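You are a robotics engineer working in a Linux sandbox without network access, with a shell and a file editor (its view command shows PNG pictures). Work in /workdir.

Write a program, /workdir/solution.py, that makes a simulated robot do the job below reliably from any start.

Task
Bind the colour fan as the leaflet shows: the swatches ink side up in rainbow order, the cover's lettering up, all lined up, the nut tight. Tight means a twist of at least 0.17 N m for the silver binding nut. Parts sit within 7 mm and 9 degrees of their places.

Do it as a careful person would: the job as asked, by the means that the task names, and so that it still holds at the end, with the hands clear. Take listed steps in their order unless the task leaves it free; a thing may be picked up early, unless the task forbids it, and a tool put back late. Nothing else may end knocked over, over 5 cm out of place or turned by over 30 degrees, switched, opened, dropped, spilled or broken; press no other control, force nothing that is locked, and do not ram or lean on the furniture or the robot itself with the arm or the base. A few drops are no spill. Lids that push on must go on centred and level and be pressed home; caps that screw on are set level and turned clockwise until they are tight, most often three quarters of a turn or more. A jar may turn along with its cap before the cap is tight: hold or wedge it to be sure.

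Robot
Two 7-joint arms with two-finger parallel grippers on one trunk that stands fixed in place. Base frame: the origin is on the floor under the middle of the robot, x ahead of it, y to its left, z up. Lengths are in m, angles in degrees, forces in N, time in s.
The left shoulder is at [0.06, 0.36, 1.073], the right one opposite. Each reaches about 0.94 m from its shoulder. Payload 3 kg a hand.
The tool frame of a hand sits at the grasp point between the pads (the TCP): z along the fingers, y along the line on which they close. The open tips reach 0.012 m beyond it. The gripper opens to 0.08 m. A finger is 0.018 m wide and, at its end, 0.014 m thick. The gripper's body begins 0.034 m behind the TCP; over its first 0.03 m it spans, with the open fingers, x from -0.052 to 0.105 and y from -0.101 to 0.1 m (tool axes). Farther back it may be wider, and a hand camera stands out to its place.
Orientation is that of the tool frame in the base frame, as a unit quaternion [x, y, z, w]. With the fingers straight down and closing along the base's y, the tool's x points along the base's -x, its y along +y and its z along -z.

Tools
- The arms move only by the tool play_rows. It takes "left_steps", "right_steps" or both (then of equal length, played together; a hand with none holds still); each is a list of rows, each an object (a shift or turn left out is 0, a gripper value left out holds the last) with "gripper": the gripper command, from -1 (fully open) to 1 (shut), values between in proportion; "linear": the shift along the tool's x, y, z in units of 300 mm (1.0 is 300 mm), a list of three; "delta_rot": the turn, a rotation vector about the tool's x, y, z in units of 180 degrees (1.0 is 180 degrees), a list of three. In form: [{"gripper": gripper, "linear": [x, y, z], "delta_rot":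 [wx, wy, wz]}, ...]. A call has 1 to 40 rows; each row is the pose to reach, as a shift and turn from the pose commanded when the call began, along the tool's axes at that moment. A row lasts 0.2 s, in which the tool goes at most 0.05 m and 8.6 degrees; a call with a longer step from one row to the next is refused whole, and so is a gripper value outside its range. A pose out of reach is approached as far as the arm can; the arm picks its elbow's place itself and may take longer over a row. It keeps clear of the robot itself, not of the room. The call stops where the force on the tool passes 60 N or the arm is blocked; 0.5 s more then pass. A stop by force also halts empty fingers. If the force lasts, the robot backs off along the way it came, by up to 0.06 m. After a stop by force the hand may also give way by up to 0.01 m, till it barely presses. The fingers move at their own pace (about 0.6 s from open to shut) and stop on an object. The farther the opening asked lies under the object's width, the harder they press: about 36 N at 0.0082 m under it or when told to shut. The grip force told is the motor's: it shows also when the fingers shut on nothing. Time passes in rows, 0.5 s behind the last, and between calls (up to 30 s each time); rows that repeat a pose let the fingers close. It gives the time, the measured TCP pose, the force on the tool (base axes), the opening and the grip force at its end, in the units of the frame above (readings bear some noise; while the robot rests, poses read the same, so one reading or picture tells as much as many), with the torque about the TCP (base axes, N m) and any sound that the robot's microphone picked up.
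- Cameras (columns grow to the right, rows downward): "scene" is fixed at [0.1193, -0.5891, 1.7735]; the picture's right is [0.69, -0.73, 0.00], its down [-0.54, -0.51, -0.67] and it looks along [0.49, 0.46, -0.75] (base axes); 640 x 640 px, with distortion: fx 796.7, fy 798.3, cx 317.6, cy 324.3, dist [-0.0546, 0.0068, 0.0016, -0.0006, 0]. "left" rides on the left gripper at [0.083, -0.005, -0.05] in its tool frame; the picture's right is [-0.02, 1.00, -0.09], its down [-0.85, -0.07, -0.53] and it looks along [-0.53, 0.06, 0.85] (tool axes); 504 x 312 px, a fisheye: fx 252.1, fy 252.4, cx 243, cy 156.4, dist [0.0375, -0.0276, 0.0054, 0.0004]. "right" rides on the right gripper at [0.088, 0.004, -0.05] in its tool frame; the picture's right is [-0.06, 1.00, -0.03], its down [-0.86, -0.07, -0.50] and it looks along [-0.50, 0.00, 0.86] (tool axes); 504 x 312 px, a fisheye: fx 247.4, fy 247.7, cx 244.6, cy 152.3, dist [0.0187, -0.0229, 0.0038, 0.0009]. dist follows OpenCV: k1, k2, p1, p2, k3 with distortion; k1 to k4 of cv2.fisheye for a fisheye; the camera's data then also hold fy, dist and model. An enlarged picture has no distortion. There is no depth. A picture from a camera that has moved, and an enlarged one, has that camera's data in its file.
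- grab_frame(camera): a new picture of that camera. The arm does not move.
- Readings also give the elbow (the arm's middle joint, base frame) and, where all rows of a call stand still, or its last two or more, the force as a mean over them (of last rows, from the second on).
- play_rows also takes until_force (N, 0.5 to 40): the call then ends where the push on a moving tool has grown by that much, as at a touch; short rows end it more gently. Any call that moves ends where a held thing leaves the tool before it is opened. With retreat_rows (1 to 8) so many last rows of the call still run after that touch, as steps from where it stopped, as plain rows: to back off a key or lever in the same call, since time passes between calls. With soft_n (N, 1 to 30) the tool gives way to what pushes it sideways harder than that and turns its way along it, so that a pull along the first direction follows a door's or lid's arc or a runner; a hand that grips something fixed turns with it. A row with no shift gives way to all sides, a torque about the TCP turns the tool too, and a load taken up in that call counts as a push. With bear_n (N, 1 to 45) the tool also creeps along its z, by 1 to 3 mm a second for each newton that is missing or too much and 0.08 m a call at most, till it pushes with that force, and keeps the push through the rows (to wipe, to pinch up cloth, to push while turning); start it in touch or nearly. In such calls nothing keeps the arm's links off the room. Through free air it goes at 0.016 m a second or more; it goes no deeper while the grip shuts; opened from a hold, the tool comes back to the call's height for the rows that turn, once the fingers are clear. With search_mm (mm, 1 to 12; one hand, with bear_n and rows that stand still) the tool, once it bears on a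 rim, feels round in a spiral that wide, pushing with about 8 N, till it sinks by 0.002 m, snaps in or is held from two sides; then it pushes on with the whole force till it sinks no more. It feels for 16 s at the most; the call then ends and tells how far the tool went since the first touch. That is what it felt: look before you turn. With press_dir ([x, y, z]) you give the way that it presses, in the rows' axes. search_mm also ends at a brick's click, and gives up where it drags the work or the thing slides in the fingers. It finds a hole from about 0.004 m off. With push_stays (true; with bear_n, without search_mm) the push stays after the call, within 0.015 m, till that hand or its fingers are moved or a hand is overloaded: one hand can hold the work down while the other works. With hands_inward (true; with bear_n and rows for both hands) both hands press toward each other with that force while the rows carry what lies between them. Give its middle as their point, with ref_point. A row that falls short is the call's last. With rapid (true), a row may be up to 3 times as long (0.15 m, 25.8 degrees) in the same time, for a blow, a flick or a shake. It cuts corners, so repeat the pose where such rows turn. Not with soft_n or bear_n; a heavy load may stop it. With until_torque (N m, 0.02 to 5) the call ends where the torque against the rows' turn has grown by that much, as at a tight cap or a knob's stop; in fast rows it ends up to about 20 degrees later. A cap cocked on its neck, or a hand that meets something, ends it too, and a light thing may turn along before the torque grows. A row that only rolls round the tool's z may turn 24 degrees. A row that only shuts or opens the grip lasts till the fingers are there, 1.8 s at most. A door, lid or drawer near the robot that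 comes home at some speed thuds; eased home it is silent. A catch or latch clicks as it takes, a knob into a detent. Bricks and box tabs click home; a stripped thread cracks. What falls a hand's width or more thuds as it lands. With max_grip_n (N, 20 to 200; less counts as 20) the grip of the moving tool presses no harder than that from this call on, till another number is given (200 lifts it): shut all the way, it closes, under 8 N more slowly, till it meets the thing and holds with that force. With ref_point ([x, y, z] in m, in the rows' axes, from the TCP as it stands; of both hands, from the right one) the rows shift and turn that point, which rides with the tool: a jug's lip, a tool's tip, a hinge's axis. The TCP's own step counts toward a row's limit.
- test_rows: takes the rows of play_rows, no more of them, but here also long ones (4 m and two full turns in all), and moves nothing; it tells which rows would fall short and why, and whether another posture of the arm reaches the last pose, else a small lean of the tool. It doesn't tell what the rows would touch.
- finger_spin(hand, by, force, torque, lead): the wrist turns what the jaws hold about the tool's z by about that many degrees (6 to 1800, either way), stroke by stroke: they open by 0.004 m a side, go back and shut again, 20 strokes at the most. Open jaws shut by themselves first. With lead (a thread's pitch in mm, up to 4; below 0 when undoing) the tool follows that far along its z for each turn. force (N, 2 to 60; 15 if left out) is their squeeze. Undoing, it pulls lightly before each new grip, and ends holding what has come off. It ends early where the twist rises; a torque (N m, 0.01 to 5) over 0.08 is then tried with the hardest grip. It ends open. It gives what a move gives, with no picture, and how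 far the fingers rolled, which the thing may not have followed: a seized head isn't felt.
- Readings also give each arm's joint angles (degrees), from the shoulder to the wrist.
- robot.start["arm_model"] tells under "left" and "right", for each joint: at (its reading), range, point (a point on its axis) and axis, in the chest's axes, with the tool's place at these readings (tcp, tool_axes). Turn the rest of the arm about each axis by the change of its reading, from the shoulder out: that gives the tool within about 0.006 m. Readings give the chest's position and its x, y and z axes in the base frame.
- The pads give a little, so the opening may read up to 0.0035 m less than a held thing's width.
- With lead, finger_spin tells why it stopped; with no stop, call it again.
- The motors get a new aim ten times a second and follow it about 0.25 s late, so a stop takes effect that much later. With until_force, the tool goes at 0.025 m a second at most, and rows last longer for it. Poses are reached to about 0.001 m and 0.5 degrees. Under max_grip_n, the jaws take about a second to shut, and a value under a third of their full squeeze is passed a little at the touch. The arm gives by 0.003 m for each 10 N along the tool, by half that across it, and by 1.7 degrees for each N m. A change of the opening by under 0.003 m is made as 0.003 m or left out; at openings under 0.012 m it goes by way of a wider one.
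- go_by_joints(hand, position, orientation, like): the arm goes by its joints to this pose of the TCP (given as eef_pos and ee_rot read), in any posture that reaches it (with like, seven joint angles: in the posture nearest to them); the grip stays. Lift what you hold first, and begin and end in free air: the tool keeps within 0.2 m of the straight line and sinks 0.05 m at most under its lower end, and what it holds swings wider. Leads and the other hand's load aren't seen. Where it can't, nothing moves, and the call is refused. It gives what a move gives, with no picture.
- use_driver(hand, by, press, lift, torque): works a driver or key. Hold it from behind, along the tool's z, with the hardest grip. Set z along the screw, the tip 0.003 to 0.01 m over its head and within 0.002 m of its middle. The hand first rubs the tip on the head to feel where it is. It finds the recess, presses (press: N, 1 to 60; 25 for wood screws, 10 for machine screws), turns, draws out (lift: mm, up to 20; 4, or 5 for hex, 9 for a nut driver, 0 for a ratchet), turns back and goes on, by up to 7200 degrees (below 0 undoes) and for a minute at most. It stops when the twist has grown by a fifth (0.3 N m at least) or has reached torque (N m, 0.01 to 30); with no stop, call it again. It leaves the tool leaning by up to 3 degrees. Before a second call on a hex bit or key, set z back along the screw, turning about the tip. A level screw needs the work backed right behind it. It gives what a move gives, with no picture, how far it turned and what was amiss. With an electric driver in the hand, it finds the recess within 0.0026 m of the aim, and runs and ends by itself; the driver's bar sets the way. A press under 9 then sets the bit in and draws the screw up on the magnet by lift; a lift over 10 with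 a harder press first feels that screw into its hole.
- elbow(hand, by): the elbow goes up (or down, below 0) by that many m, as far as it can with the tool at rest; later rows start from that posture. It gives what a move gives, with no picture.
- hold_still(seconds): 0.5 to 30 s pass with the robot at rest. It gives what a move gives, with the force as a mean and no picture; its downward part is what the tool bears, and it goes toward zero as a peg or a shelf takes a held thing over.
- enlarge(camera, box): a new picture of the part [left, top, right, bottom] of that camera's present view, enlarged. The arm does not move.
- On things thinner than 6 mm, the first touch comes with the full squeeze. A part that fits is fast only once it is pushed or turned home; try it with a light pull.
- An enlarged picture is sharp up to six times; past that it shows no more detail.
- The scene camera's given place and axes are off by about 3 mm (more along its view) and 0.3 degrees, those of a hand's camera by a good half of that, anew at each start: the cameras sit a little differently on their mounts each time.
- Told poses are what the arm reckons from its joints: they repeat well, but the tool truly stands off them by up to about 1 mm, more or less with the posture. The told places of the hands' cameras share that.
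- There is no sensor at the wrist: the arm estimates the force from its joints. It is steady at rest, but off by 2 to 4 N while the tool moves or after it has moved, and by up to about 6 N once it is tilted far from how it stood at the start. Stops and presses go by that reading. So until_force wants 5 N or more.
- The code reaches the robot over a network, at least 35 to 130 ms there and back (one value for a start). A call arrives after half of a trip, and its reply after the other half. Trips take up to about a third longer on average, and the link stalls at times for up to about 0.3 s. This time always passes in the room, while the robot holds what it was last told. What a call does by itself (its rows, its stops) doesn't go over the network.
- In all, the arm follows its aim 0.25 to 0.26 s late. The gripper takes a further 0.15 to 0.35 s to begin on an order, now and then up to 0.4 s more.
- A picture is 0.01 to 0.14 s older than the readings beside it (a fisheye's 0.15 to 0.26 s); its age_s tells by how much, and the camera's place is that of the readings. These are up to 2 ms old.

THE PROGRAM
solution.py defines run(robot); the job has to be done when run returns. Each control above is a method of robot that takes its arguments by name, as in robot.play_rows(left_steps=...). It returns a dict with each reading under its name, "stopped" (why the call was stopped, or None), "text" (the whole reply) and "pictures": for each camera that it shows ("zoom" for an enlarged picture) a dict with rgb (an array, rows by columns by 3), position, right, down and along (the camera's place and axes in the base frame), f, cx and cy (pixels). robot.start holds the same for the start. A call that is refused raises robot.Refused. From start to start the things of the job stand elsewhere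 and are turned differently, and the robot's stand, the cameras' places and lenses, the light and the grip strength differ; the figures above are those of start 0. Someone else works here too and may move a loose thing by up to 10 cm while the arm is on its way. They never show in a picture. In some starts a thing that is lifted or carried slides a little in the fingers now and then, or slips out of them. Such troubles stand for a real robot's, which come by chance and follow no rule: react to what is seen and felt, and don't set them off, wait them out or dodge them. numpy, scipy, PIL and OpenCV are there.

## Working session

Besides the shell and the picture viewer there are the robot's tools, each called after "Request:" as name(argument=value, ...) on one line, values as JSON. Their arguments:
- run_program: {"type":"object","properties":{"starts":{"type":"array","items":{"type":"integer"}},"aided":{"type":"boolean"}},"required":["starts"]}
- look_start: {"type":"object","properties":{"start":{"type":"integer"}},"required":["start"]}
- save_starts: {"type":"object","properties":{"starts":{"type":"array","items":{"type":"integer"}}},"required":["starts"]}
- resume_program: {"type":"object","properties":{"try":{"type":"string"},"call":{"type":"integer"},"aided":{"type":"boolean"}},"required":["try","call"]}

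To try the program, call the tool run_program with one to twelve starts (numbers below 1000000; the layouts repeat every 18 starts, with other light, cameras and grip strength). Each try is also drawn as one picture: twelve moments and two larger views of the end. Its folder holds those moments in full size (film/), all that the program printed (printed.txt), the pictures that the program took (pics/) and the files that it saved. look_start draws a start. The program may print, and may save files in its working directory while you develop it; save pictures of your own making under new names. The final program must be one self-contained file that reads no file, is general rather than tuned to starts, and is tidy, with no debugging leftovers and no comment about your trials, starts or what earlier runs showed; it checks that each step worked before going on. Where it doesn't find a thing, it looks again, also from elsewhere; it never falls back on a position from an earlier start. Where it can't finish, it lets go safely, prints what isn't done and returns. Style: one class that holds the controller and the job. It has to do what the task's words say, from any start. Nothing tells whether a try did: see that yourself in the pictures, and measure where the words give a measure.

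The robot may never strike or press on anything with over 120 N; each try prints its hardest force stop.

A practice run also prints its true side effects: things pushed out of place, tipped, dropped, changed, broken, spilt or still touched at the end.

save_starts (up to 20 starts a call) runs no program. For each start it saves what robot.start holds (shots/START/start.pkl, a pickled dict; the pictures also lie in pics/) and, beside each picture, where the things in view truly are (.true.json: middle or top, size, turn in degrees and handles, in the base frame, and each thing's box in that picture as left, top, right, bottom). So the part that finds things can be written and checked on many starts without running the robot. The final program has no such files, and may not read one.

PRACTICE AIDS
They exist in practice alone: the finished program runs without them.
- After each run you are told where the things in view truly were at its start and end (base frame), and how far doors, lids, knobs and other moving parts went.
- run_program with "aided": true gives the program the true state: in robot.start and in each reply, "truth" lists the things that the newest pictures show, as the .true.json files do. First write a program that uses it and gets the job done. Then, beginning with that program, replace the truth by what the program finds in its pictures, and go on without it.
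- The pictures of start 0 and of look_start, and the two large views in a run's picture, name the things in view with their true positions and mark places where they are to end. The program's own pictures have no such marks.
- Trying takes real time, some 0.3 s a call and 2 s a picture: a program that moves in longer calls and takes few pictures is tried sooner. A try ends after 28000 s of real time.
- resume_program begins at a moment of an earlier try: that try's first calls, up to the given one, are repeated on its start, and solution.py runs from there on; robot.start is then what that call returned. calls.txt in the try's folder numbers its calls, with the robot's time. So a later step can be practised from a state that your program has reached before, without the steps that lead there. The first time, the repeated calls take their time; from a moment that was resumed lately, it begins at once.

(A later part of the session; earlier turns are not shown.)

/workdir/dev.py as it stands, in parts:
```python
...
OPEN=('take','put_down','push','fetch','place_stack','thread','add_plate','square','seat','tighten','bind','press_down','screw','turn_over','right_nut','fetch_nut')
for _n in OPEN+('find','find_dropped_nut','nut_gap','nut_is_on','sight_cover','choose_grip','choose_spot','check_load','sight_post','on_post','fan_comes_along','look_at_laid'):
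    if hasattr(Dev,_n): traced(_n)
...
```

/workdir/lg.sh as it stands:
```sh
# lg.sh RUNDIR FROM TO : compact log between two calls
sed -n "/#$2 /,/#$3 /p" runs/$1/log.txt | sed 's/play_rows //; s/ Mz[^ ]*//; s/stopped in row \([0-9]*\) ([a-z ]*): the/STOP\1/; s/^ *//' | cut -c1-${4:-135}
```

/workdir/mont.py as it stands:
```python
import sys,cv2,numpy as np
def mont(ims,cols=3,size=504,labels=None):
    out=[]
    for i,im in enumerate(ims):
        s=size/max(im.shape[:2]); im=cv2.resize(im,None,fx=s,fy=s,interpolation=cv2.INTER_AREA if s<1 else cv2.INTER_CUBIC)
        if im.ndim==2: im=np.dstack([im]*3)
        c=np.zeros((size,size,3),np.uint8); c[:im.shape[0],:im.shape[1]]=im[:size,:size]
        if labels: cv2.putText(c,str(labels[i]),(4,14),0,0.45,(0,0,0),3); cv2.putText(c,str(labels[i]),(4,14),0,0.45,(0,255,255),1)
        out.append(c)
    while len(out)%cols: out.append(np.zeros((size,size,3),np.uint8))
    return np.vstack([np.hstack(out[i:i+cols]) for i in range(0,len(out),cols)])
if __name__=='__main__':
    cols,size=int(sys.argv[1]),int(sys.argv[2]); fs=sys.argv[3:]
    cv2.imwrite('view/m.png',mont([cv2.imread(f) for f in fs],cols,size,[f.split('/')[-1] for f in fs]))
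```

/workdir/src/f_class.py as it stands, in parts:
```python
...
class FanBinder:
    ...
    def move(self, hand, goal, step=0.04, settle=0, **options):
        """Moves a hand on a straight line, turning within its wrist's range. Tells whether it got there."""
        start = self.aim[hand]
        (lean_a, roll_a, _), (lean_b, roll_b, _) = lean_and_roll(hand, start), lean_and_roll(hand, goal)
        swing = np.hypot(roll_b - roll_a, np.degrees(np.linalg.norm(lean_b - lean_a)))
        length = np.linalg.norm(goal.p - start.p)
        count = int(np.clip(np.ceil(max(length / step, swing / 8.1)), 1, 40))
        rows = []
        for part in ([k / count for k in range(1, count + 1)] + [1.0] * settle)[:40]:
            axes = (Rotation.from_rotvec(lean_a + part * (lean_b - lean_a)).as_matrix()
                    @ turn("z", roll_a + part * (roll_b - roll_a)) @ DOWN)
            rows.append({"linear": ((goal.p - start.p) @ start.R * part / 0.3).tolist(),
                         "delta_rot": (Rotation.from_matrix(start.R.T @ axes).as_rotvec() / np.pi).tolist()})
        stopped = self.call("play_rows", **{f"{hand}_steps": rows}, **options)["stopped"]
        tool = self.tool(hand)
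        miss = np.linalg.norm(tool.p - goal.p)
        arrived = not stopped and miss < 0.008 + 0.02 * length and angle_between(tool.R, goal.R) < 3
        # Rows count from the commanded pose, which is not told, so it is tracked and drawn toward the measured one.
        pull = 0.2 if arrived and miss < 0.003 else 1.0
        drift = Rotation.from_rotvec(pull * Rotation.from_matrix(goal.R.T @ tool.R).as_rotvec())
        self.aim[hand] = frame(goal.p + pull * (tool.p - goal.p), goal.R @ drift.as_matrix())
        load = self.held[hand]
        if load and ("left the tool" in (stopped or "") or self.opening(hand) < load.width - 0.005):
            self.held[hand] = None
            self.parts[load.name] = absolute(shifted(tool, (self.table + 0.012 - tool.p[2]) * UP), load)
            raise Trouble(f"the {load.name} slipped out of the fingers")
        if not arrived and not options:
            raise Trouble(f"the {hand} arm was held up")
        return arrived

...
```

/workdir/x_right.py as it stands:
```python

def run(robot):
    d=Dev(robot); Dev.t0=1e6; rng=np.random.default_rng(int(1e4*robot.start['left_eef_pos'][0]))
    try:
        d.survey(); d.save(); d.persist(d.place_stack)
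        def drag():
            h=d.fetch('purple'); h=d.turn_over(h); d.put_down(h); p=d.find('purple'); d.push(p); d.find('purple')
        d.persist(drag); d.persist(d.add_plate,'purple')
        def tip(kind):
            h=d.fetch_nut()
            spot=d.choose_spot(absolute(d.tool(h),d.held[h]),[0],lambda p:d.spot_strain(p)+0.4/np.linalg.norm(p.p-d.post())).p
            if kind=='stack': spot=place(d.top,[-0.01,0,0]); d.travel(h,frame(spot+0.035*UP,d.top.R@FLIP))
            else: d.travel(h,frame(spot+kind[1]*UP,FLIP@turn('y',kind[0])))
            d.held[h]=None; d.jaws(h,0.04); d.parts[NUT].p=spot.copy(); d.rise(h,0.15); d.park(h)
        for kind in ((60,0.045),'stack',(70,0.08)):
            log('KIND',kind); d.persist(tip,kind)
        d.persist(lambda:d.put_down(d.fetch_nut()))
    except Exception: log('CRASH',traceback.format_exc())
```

```bash
cd /workdir; for s in 67 64 73; do echo == $s; grep -E "TROUBLE|KIND|TURN_OVER|PUSH|way|find.*-> <(nut|purple)|RIGHT_NUT|CRASH|Error" runs/044_start$s/log.txt | sed 's/^ *//; s/find_dropped_nut/fdn/; s/ mis=[0-9.e-]*//; s/^RIGHT_NUT.*/RIGHT/; s/^PUSH.*/PUSH/' | cut -c1-112 | head -34; done
```

```text
== 67
find -> <purple[777.2 286.1 752.0] h164.9 t0.0 sup=1> v10 true [0.778, 0.286, 0.751] 165.0 0
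TURN_OVER left
find -> <purple[633.1 89.9 737.7] h-119.8 t0.0 sup=0.989 fac=1> v14 true [0.633, 0.09, 0.737] -120.0 180
PUSH
choose_grip -> <[0.0 -0.0 13.0] h119.8 t0.0 cos=3.69 left way[-6.6 24.1 0.0]> v14 
find -> <purple[626.8 113.6 737.7] h-120.5 t0.0 sup=0.999 fac=1> v15 true [0.627, 0.114, 0.737] -121.0 180
find -> <purple[626.7 113.4 737.7] h-120.5 t0.0 sup=0.99 fac=1> v16 true [0.627, 0.114, 0.737] -121.0 180
find -> <purple[626.8 113.4 737.7] h-120.5 t0.0 sup=0.99 fac=1> v17 true [0.627, 0.114, 0.737] -121.0 180
TURN_OVER left
TROUBLE check_load the purple does not lie in the hand as it should # 109 v 20
find -> <purple[632.0 90.9 737.7] h-120.2 t0.0 sup=0.988 fac=1> v21 true [0.632, 0.09, 0.737] -120.0 180
find -> <purple[631.9 90.3 737.7] h-120.1 t0.0 sup=0.989 fac=1> v22 true [0.632, 0.09, 0.737] -120.0 180
TURN_OVER left
TROUBLE check_load the purple does not lie in the hand as it should # 133 v 25
find -> <purple[632.0 89.6 737.7] h-120.3 t0.0 sup=0.986 fac=1> v26 true [0.632, 0.09, 0.737] -121.0 180
find -> <purple[632.0 89.6 737.7] h-120.4 t0.0 sup=0.987 fac=1> v27 true [0.632, 0.09, 0.737] -121.0 180
TURN_OVER left
TROUBLE check_load the purple does not lie in the hand as it should # 157 v 30
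find -> <purple[631.5 90.6 737.7] h-121.0 t0.0 sup=0.987 fac=1> v31 true [0.632, 0.091, 0.737] -121.0 180
find -> <purple[631.5 90.7 737.7] h-121.0 t0.0 sup=0.988 fac=1> v32 true [0.632, 0.091, 0.737] -121.0 180
TURN_OVER left
TROUBLE check_load the purple does not lie in the hand as it should # 181 v 35
find -> <purple[631.2 90.4 737.7] h-120.3 t0.0 sup=0.991 fac=1> v36 true [0.631, 0.091, 0.737] -121.0 180
find -> <purple[631.3 90.3 737.7] h-120.4 t0.0 sup=0.989 fac=1> v37 true [0.631, 0.091, 0.737] -121.0 180
TURN_OVER left
TROUBLE check_load the purple does not lie in the hand as it should # 205 v 40
find -> <purple[631.6 90.3 737.7] h-120.5 t0.0 sup=0.99 fac=1> v41 true [0.632, 0.091, 0.737] -121.0 180
find -> <purple[631.7 90.4 737.7] h-120.5 t0.0 sup=0.986 fac=1> v42 true [0.632, 0.091, 0.737] -121.0 180
TURN_OVER left
TROUBLE check_load the purple does not lie in the hand as it should # 229 v 45
find -> <purple[631.5 90.1 737.7] h-120.4 t0.0 sup=0.986 fac=1> v46 true [0.632, 0.09, 0.737] -121.0 180
find -> <purple[631.6 90.0 737.7] h-120.5 t0.0 sup=0.986 fac=1> v47 true [0.632, 0.09, 0.737] -121.0 180
TURN_OVER left
TROUBLE check_load the purple does not lie in the hand as it should # 254 v 50
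== 64
find -> <purple[802.4 201.1 761.6] h-24.4 t0.0 sup=1> v10 true [0.803, 0.202, 0.76] -24.0 0
TURN_OVER left
find -> <purple[622.7 -91.1 747.4] h149.9 t0.0 sup=1 fac=1> v14 true [0.622, -0.09, 0.746] 150.0 180
PUSH
choose_grip -> <[-0.0 -0.0 13.0] h-149.9 t0.0 cos=3.65 right way[-21.6 12.5 0.0]> v14 
find -> <purple[602.8 -78.4 747.4] h150.1 t0.0 sup=1 fac=1> v15 true [0.603, -0.077, 0.746] 150.0 180
find -> <purple[602.9 -78.2 747.4] h150.0 t0.0 sup=1 fac=1> v16 true [0.603, -0.077, 0.746] 150.0 180
find -> <purple[602.8 -78.0 747.4] h150.0 t0.0 sup=1 fac=1> v17 true [0.603, -0.077, 0.746] 150.0 180
TURN_OVER right
find -> <purple[603.3 -81.5 747.4] h120.0 t0.0 sup=0.962> v21 true [0.604, -0.081, 0.746] 120.0 0
find -> <purple[604.5 -82.7 747.4] h119.9 t0.0 sup=0.924> v24 true [0.605, -0.081, 0.746] 120.0 0
find -> <purple[604.3 -82.1 747.4] h119.7 t0.0 sup=0.939> v27 true [0.605, -0.081, 0.746] 120.0 0
find -> <purple[603.9 -82.6 747.4] h119.8 t0.0 sup=0.924> v30 true [0.605, -0.081, 0.746] 119.0 0
find -> <purple[604.0 -83.1 747.4] h119.4 t0.0 sup=0.939> v33 true [0.604, -0.081, 0.746] 119.0 0
KIND (60, 0.045)
find -> <nut[770.4 130.6 744.3] h0.0 t0.0 sup=0.567> v41 true [0.772, 0.13, 0.754] 144.0 0
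KIND stack
fdn -> <nut[706.0 414.8 744.3] h0.0 t0.0 sup=0.262> v51 true [0.705, 0.415, 0.754] 137.0 0
KIND (70, 0.08)
fdn -> <nut[689.4 13.4 756.4] h0.0 t0.0 sup=0.337> v57 true [0.69, 0.014, 0.766] 27.0 0
fdn -> <nut[742.1 359.3 744.3] h0.0 t0.0 sup=0.292> v63 true [0.74, 0.359, 0.754] 17.0 0
fdn -> <nut[750.1 405.1 744.3] h0.0 t0.0 sup=0.273> v69 true [0.75, 0.405, 0.754] 17.0 0
fdn -> <nut[758.0 415.2 744.3] h0.0 t0.0 sup=0.269> v75 true [0.758, 0.415, 0.754] 17.0 0
fdn -> <nut[759.9 414.3 744.3] h0.0 t0.0 sup=0.274> v81 true [0.758, 0.414, 0.754] 17.0 0
fdn -> <nut[759.7 414.4 744.3] h0.0 t0.0 sup=0.287> v87 true [0.758, 0.414, 0.754] 17.0 0
fdn -> <nut[758.5 414.2 744.3] h0.0 t0.0 sup=0.277> v93 true [0.758, 0.414, 0.754] 18.0 0
fdn -> <nut[760.1 413.7 744.3] h0.0 t0.0 sup=0.277> v99 true [0.758, 0.413, 0.754] 17.0 0
TROUBLE find a part lies out of reach # 485 v 101
fdn -> <nut[758.6 414.2 744.3] h0.0 t0.0 sup=0.268> v105 true [0.758, 0.414, 0.754] 17.0 0
== 73
find -> <purple[714.1 -126.5 749.4] h158.6 t0.0 sup=1> v10 true [0.715, -0.125, 0.746] 159.0 0
TURN_OVER right
find -> <purple[603.1 8.1 735.1] h-149.3 t0.0 sup=1 fac=1> v14 true [0.604, 0.008, 0.733] -149.0 180
PUSH
choose_grip -> <[0.0 -0.0 13.0] h149.3 t0.0 cos=3.63 left way[-24.2 6.2 0.0]> v14 
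find -> <purple[581.4 12.4 735.1] h-149.4 t0.0 sup=1 fac=1> v15 true [0.582, 0.012, 0.733] -149.0 180
find -> <purple[581.5 12.4 735.1] h-149.3 t0.0 sup=1 fac=1> v16 true [0.582, 0.012, 0.733] -149.0 180
find -> <purple[581.3 12.4 735.1] h-149.3 t0.0 sup=1 fac=1> v17 true [0.582, 0.012, 0.733] -149.0 180
TURN_OVER left
find -> <purple[632.2 26.2 735.1] h-120.6 t0.0 sup=1> v21 true [0.633, 0.025, 0.733] -121.0 0
KIND (60, 0.045)
find -> <nut[609.2 -322.6 732.1] h0.0 t0.0 sup=0.58> v30 true [0.611, -0.322, 0.74] 179.0 0
KIND stack
fdn -> <nut[613.9 -514.5 747.4] h0.0 t0.0 sup=0.514> v36 true [0.614, -0.513, 0.74] 2.0 180
RIGHT
fdn -> <nut[623.4 -522.4 747.3] h0.0 t0.0 sup=0.445> v40 true [0.624, -0.521, 0.74] -163.0 180
RIGHT
fdn -> <nut[636.1 -522.5 747.3] h0.0 t0.0 sup=0.462> v44 true [0.636, -0.521, 0.74] 42.0 180
RIGHT
fdn -> <nut[660.1 -534.9 747.6] h0.0 t0.0 sup=0.48> v48 true [0.66, -0.533, 0.74] -117.0 180
RIGHT
fdn -> <nut[671.2 -540.8 747.3] h0.0 t0.0 sup=0.487> v52 true [0.671, -0.539, 0.74] 88.0 180
RIGHT
TROUBLE fetch_nut no good hold on the nut was found # 291 v 52
fdn -> <nut[686.7 -549.0 747.4] h0.0 t0.0 sup=0.488> v56 true [0.687, -0.548, 0.74] -77.0 180
RIGHT
fdn -> <nut[699.0 -548.7 747.1] h0.0 t0.0 sup=0.485> v60 true [0.699, -0.547, 0.74] 102.0 180
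RIGHT
fdn -> <nut[728.4 -548.9 747.5] h0.0 t0.0 sup=0.458> v64 true [0.729, -0.548, 0.74] -71.0 180
RIGHT
fdn -> <nut[758.1 -549.4 747.1] h0.0 t0.0 sup=0.465> v68 true [0.758, -0.548, 0.74] 135.0 180
RIGHT
fdn -> <nut[768.4 -549.6 747.1] h0.0 t0.0 sup=0.491> v72 true [0.769, -0.548, 0.74] -33.0 180
RIGHT
```

```bash
cd /workdir && sed -n '/RIGHT_NUT/,/find_dropped/p' runs/044_start73/log.txt | sed 's/play_rows //; s/^ *//; s/Mz.* w/w/' | cut -c1-125 | head -22; echo; grep -E "check_load|find ->|choose_grip" runs/044_start64/log.txt | sed -n '/v21/,/v36/p' | sed 's/^ *//' | cut -c1-110; python3 mont.py 4 380 runs/044_start64/v0{21,22,23}.jpg runs/044_start67/v020.jpg
```

```text
RIGHT_NUT <nut[613.9 -514.5 747.4] h0.0 t0.0 sup=0.514>
choose_grip -> <[-1.2 0.3 2.7] h165.0 t24.0 cos=1.11 ope=0.0407 right> v36 
#180 right [640.5 -513.0 837.8] y-104.7 t0.2 F[-0.3, 0.1, -1.0] w0.0397 g0.1 J-14 @312.1 
#181 right [599.2 -510.1 822.5] y-15.0 t24.2 F[-0.4, 1.3, -0.2] w0.0397 g0.0 J-2 @315.1 
#182 right [599.4 -510.3 776.0] y-15.2 t24.2 F[-0.1, -0.3, 0.7] w0.0397 g0.0 J-3 @316.9 
#183 right [605.1 -511.5 762.7] y-15.2 t24.2 F[-1.0, -0.9, -0.4] w0.0397 g0.2 J-3 @317.8 
#184 right [611.6 -514.2 746.8] y-15.2 t24.2 F[-0.7, 0.6, 0.9] was asked; the commanded pose now lies on the row's line, as f
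#185 right [611.7 -513.7 746.9] y-15.2 t24.2 F[-0.6, 1.1, -0.1] was asked; the commanded pose now lies on the row's line, as 
#186 right [611.8 -513.7 746.9] y-15.0 t23.8 F[-0.8, 0.9, 0.3] w0.0234 g50.8 J-3 @323.1 
#187 right [612.2 -513.7 758.5] y-15.0 t23.8 F[0.9, -0.8, -1.8] w0.0234 g50.8 J-2 @324.4 
#188 right [612.4 -513.7 821.7] y-15.0 t23.7 F[-0.5, -2.0, -1.2] w0.0234 g50.8 J0 @325.8 
choose_spot -> <nut[613.0 -522.0 732.1] h0.0 t0.0> v36 
choose_grip -> <[-1.9 0.0 2.3] h0.0 t40.0 cos=6.73 ope=0.0407 right> v36 
PUT_DOWN right <nut[615.3 -521.7 744.9] h-148.9 t63.8 sup=0.514>
#189 right [611.8 -522.4 822.2] y179.8 t39.8 F[1.5, -1.5, -2.1] w0.0234 g51.1 J-6 @331.6 
#190 right [611.0 -521.9 793.9] y179.8 t39.9 F[0.4, -1.4, 0.0] w0.0234 g50.9 J5 @333.0 
#191 right [612.1 -522.8 749.6] y-179.6 t40.0 F[0.8, -1.2, -0.3] was asked; the commanded pose now lies on the row's line, as
#192 right [612.1 -523.0 749.7] y179.8 t39.3 F[1.1, -0.5, 2.9] was asked; the commanded pose now lies on the row's line, as f
#193 right [612.9 -523.8 748.6] y179.8 t39.3 F[1.0, -0.1, -0.9] w0.0333 g0.1 J24 @339.4 
#194 right [612.9 -523.5 763.2] y179.8 t39.2 F[0.1, -1.2, 0.2] w0.0333 g0.1 J20 @340.8 
#195 right [612.6 -523.3 820.9] y179.8 t39.2 F[0.1, -1.1, -2.0] w0.0333 g0.2 J17 @342.0 
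#196 right [616.8 -523.3 839.4] y-16.0 t0.2 F[-0.1, 0.8, -1.0] w0.0333 g0.1 J-31 @347.9 

find -> <purple[603.3 -81.5 747.4] h120.0 t0.0 sup=0.962 mis=0.00536> v21 true [0.604, -0.081, 0.746] 120.0 0
choose_grip -> <[-30.3 0.0 4.0] h0.0 t0.0 cos=5.28 ope=0.049 right> v21 
check_load -> v23 v23 <purple[30.5 -0.1 9.1] h-0.1 t0.3 sup=0.984 mis=0.00541>
find -> <purple[604.5 -82.7 747.4] h119.9 t0.0 sup=0.924 mis=0.00127> v24 true [0.605, -0.081, 0.746] 120.0 0
choose_grip -> <[-30.3 0.0 4.0] h0.0 t0.0 cos=5.28 ope=0.049 right> v24 
check_load -> v26 v26 <purple[30.0 0.1 9.1] h0.4 t0.3 sup=0.979 mis=0.00353>
find -> <purple[604.3 -82.1 747.4] h119.7 t0.0 sup=0.939 mis=0.000791> v27 true [0.605, -0.081, 0.746] 120.0 0
choose_grip -> <[-30.3 0.0 4.0] h0.0 t0.0 cos=5.28 ope=0.049 right> v27 
check_load -> v29 v29 <purple[30.4 0.0 9.3] h0.2 t0.5 sup=0.978 mis=0.00384>
find -> <purple[603.9 -82.6 747.4] h119.8 t0.0 sup=0.924 mis=0.00129> v30 true [0.605, -0.081, 0.746] 119.0 0
choose_grip -> <[-30.3 0.0 4.0] h0.0 t0.0 cos=5.28 ope=0.049 right> v30 
check_load -> v32 v32 <purple[30.2 0.0 9.3] h0.1 t0.4 sup=0.97 mis=0.00643>
find -> <purple[604.0 -83.1 747.4] h119.4 t0.0 sup=0.939 mis=0.00143> v33 true [0.604, -0.081, 0.746] 119.0 0
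choose_grip -> <[-24.2 0.0 4.0] h0.0 t0.0 cos=3.25 ope=0.0442 right> v33 
check_load -> v35 v35 <purple[23.9 -0.2 9.2] h-0.4 t0.1 sup=0.976 mis=0.00659>
check_load -> v36 v36 <purple[23.9 -0.1 9.1] h-0.4 t0.0 sup=0.984 mis=0.00659>
```

View /workdir/view/m.png

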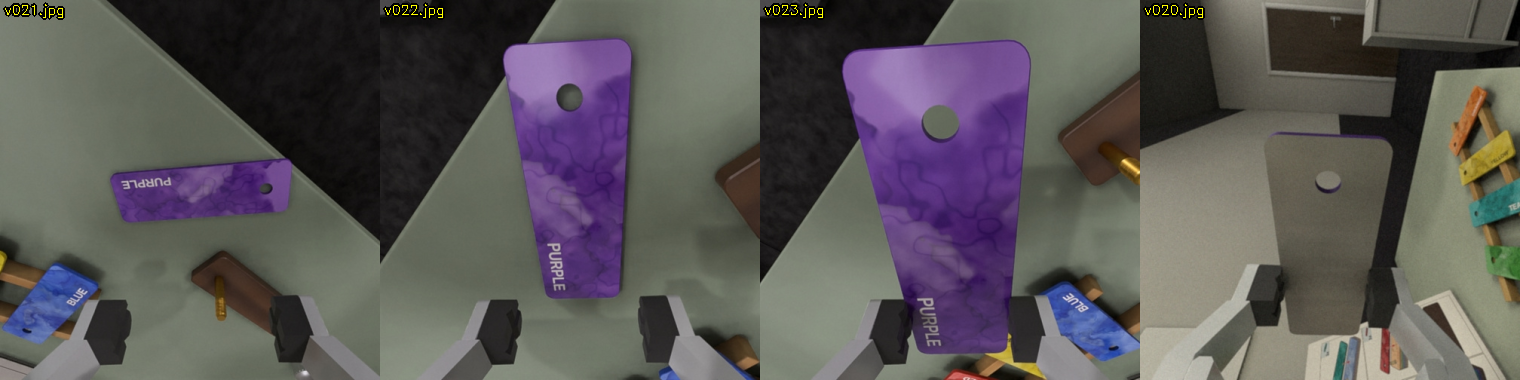

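```bash
cd /workdir && wc -l src/*.py dev.py x_right.py build.py && cat src/a_head.py src/e_hand.py
```

```text
   85 src/a_head.py
  248 src/b_vision.py
   47 src/c_round.py
  172 src/d_find.py
  109 src/e_hand.py
  776 src/f_class.py
  234 src/g_nut.py
   83 dev.py
   18 x_right.py
    5 build.py
 1777 total
"""Binds the colour fan: seven swatches and the front cover go onto the back cover's post, then the nut."""
from contextlib import suppress
from types import SimpleNamespace

import cv2
import numpy as np
from scipy.spatial.transform import Rotation

SWATCHES = ("purple", "blue", "teal", "green", "yellow", "orange", "red")
BACK, FRONT, NUT = "back cover", "front cover", "nut"
ORDER = (*SWATCHES, FRONT)
HANDS = ("left", "right")
OTHER = {"left": "right", "right": "left"}
SIDE = {"left": 1, "right": -1}
UP = np.array([0.0, 0.0, 1.0])
FLIP = np.diag([1.0, -1.0, -1.0])
DOWN = np.diag([-1.0, 1.0, -1.0])

# The parts' shapes in m at a scale of 1; the scale itself is measured.
# A plate's frame lies in the middle of its top face, with x toward the hole or post and z up.
LENGTH, WIDTH, CORNER = 0.120, 0.040, 0.005
HOLE_X, HOLE_RADIUS = 0.044, 0.0043
THICKNESS = {**dict.fromkeys(SWATCHES, 0.003), FRONT: 0.004, BACK: 0.008}
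FAN_HEIGHT = sum(THICKNESS.values())
POST_TOP = 0.0443
POST_SHAPE = np.array([(0.004, -0.014), (0.004, -0.001), (0.0032, 0.0)])
NUT_RADIUS, NUT_RIM, NUT_TOP = 0.0125, 0.0125, 0.018
NUT_SHAPE = np.array([(0.0127, 0), (0.0127, 0.0127), (0.0107, 0.015), (0.0061, 0.0175), (0.001, 0.0183)])
# The racks and the leaflet do not go with that scale.
RACK_TOP = 0.0143
LEAFLET_LEAN = 0.72

# Edges of a black finger pad that its hand's camera sees, in the tool frame with the jaws shut.
PAD_EDGES = np.array([[(0.009, 0.0095, -0.003), (0.009, 0.0095, 0.008)],
                      [(0.009, 0.008, 0.0097), (0.009, 0.001, 0.0097)]])

# Colours against the table's: log(R/G) and log(B/G), their spread along and across
# that direction, then log brightness and its spread.
COLOURS = {
    "purple": (0.42, 0.78, 0.22, 0.07, -0.25, 0.45),
    "blue": (-0.23, 0.57, 0.17, 0.07, -0.2, 0.45),
    "teal": (-0.75, 0.12, 0.24, 0.07, -0.25, 0.45),
    "green": (-0.43, -0.45, 0.22, 0.06, -0.3, 0.45),
    "yellow": (0.16, -0.85, 0.22, 0.05, -0.1, 0.4),
    "orange": (0.47, -0.45, 0.15, 0.06, -0.05, 0.3),
    "red": (0.81, 0.08, 0.2, 0.07, -0.3, 0.45),
    "brown": (0.31, -0.10, 0.06, 0.06, -0.7, 0.3),
    "wood": (0.25, -0.32, 0.08, 0.04, -0.15, 0.35),
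    "grey": (0.07, 0.11, 0.05, 0.04, -0.3, 0.8),
    "table": (0.0, -0.001, 0.04, 0.04, -0.1, 0.35),
}

# How far a fit may change a plate's place (3), turn (3) and scale, and the width of its edges in pixels.
LEEWAY = {
    "free": (0.005, 0.005, 0.003, 0.1, 0.1, 0.1, 0, 0),
    "any size": (0.005, 0.005, 0.003, 0.1, 0.1, 0.1, 0.02, 0.3),
    "level": (0.005, 0.005, 0.003, 0, 0, 0.1, 0, 0),
    "at its height": (0.005, 0.005, 0, 0, 0, 0.1, 0.02, 0.3),
}

TIP = 0.012
SHOULDER = {hand: np.array([0.06, 0.36 * SIDE[hand], 1.073]) for hand in HANDS}
# How much narrower a held thing reads.
PAD_GIVE = 0.00135
# Arm postures: at rest, and with the elbow out, which keeps the holding wrist away from the turning one.
REST_JOINTS = [-28, -14, 0, 153, 0, 41, -28]
HOLD_JOINTS = [-32, 48, 52, 112, -25, 40, -80]

# The part of the room that is searched: cell size, then the ranges of x, y and z.
CELL = 0.003
WORK_DEPTHS, WORK_WIDTHS, WORK_HEIGHTS = (0.46, 1.12), (-0.72, 0.72), (0.66, 0.83)
TRAVEL_HEIGHT = 0.09
GRIP_DEPTH = 0.008
# A plate that lies more degrees than this off the back cover is lined up at once.
MAX_SKEW = 7
STACK_HEADINGS = (96, 103, 110, 117, -96, -103, -110, -117)

# The turning hand swings this many degrees each way beside the holding one, and quickly for so many strokes at most.
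HALF_STROKE, QUICK_STROKES = 35, 35
# Twists in N m: what counts as tight, where a quick and a slow stroke end, and how far a reading is commonly off.
TIGHT_TWIST, SNUG_TWIST, FULL_TWIST, TWIST_ERROR = 0.17, 0.35, 0.52, 0.09
# With this grip in N, the pads slip on the nut before it is overtightened.
NUT_GRIP = 50




def azimuth(hand, point):
    x, y, _ = point - SHOULDER[hand]
    return float(np.degrees(np.arctan2(y, x)))


def lean_and_roll(hand, pose):
    """A tool's lean as a rotation vector, its turn about the vertical, and that turn from the middle of the wrist's range."""
    lean = unit(np.cross(-UP, pose.R[:, 2])) * np.arctan2(np.hypot(*pose.R[:2, 2]), -pose.R[2, 2])
    middle = azimuth(hand, pose.p) - 45 * SIDE[hand]
    twist = wrap(heading(Rotation.from_rotvec(-lean).as_matrix() @ pose.R @ DOWN) - middle)
    return lean, middle + twist, twist


def strain(hand, pose):
    """0 for a pose that the arm reaches with ease, up to 1 at its limits, and infinite beyond them."""
    along_x, along_y, along_z = (pose.p - SHOULDER[hand]) @ pose.R
    wrist = np.hypot(np.hypot(along_x, along_y) - 0.088, along_z - 0.207)
    worst = max(0.0, (wrist - 0.675) / 0.033, (abs(lean_and_roll(hand, pose)[2]) - 154) / 18)
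    return worst if worst <= 1 else np.inf


def gripper_command(opening):
    return {"gripper": float(np.clip(1 - opening / 0.04, -1, 1))}


def hand_boxes(opening):
    """The hand's parts in the tool frame: their ranges of x and of y, and how far they reach along z."""
    boxes = [(-0.026, 0.026, -0.103, 0.103, -0.031), (-0.054, 0.107, -0.021, 0.021, -0.041)]
    for half_width, inner, outer, reach in ((0.009, 0, 0.0145, TIP), (0.011, 0, 0.021, -0.006), (0.012, 0.01, 0.027, -0.015)):
        near, far = opening / 2 + inner, opening / 2 + outer
        boxes += [(-half_width, half_width, near, far, reach), (-half_width, half_width, -far, -near, reach)]
    return np.array(boxes)


def free_advance(pose, opening, obstacles, table, margin):
    """How far the hand could go on along its z until it meets an obstacle or the table; below 0 if it is past that."""
    x0, x1, y0, y1, reach = hand_boxes(opening).T
    x, y, z = ((obstacles - pose.p) @ pose.R).T[..., None]
    under = (x > x0 - margin) & (x < x1 + margin) & (y > y0 - margin) & (y < y1 + margin)
    lowest = min(place(pose, np.stack([xs, ys, reach], 1))[:, 2].min() for xs in (x0, x1) for ys in (y0, y1))
    return float(np.min((z - reach)[under], initial=(table - lowest) / pose.R[2, 2]))


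def mouth(part):
    """The middle of the lower rim of a part's hole."""
    return part.p if part.name == NUT else place(part, np.array([HOLE_X, 0, -THICKNESS[part.name]]) * part.scale)


def can_thread(held, leeway=0.0):
    """Whether a part lies square enough in the hand, and a plate with its hole in view."""
    in_view = held.R[0, 0] > 0.9 and 0.032 - leeway < mouth(held)[0] < 0.07 + leeway
    return tilt(held) < 7 and (in_view or held.name == NUT)


def feels_tight(twists):
    """Whether twist readings show a tight nut: by a clear stop, or by enough twist that lasts over more than a stroke."""
    earlier, later = np.array(twists[-39:-15]), twists[-15:]
    return twists[-1] > FULL_TWIST or (np.sum(earlier > TIGHT_TWIST + TWIST_ERROR) >= 5 and np.mean(later) > TWIST_ERROR)


def plate_grips(plate):
    """Ways to take a plate by its long edges, as tool poses in its frame, each with a cost."""
    half = LENGTH * plate.scale / 2
    for along in np.linspace(0.004 - half, half - 0.004, 39):
        for yaw in (0, 180):
            for pitch in (0, -12, 12, -24, 24):
                axes = turn("z", yaw) @ FLIP @ turn("y", pitch)
                grip = frame([along, 0, -GRIP_DEPTH] - TIP * axes[:, 2], axes, width=WIDTH * plate.scale, spare=GRIP_DEPTH - 0.0012)
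                direct = can_thread(relative(absolute(plate, grip), plate))
                grip.cost = (15 * abs(along + 0.008) + abs(pitch) / 15 + 300 * max(0, abs(along) + 0.012 - half)
                             + (0 if direct else 3))
                yield grip


def round_grips(centre, width, pitches=(0, -12, 12, -24, 24, -36, 36)):
    """Ways to take an upright round thing, as tool poses in the frame that its centre is given in."""
    for yaw in range(0, 360, 15):
        for pitch in pitches:
            axes = turn("z", yaw) @ FLIP @ turn("y", pitch)
            yield frame(centre - 0.003 * axes[:, 2], axes, width=width, spare=0.002, cost=abs(pitch) / 6)


def plate_pushes(plate):
    """Ways to push a plate with shut fingers: off what it leans on sideways, else along itself."""
    sideways = abs(plate.R[2, 1]) > 0.07
    if sideways:
        side = np.sign(plate.R[2, 1])
        edges = [([along, side * WIDTH / 2, 0], -side * plate.R[:, 1]) for along in np.arange(-0.045, 0.046, 0.0075)]
    else:
        edges = [([side * LENGTH / 2, 0, 0], -side * plate.R[:, 0]) for side in (-1, 1)]
    for edge, inward in edges:
        way = unit(inward * [1, 1, 0])
        start = place(plate, np.array(edge) * plate.scale) - 0.015 * way + (TIP - GRIP_DEPTH) * UP
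        for yaw in (0, 180):
            for pitch in (0, -15, 15):
                axes = turn("z", np.degrees(np.arctan2(way[1], way[0])) + yaw) @ FLIP @ turn("y", pitch)
                yield frame(start, axes, width=0.0, spare=GRIP_DEPTH - 0.0012, way=way * (0.035 if sideways else 0.024),
                            cost=abs(pitch) / 15 + (40 * abs(edge[0]) if sideways else 0))


def plate_drags(plate):
    """Ways to drag a plate over the table, with shut fingers pressed on it."""
    for way in np.concatenate([length * ring(8) for length in (0.025, 0.05, 0.08)]) @ levelled(plate).R.T:
        for along in (-0.025, 0, 0.025):
            for yaw in range(0, 360, 45):
                yield frame(place(plate, [along, 0, TIP + 0.001]), turn("z", yaw) @ FLIP, width=0.0, spare=0.001, way=way,
                            cost=40 * abs(along) + 15 * np.linalg.norm(way))
```

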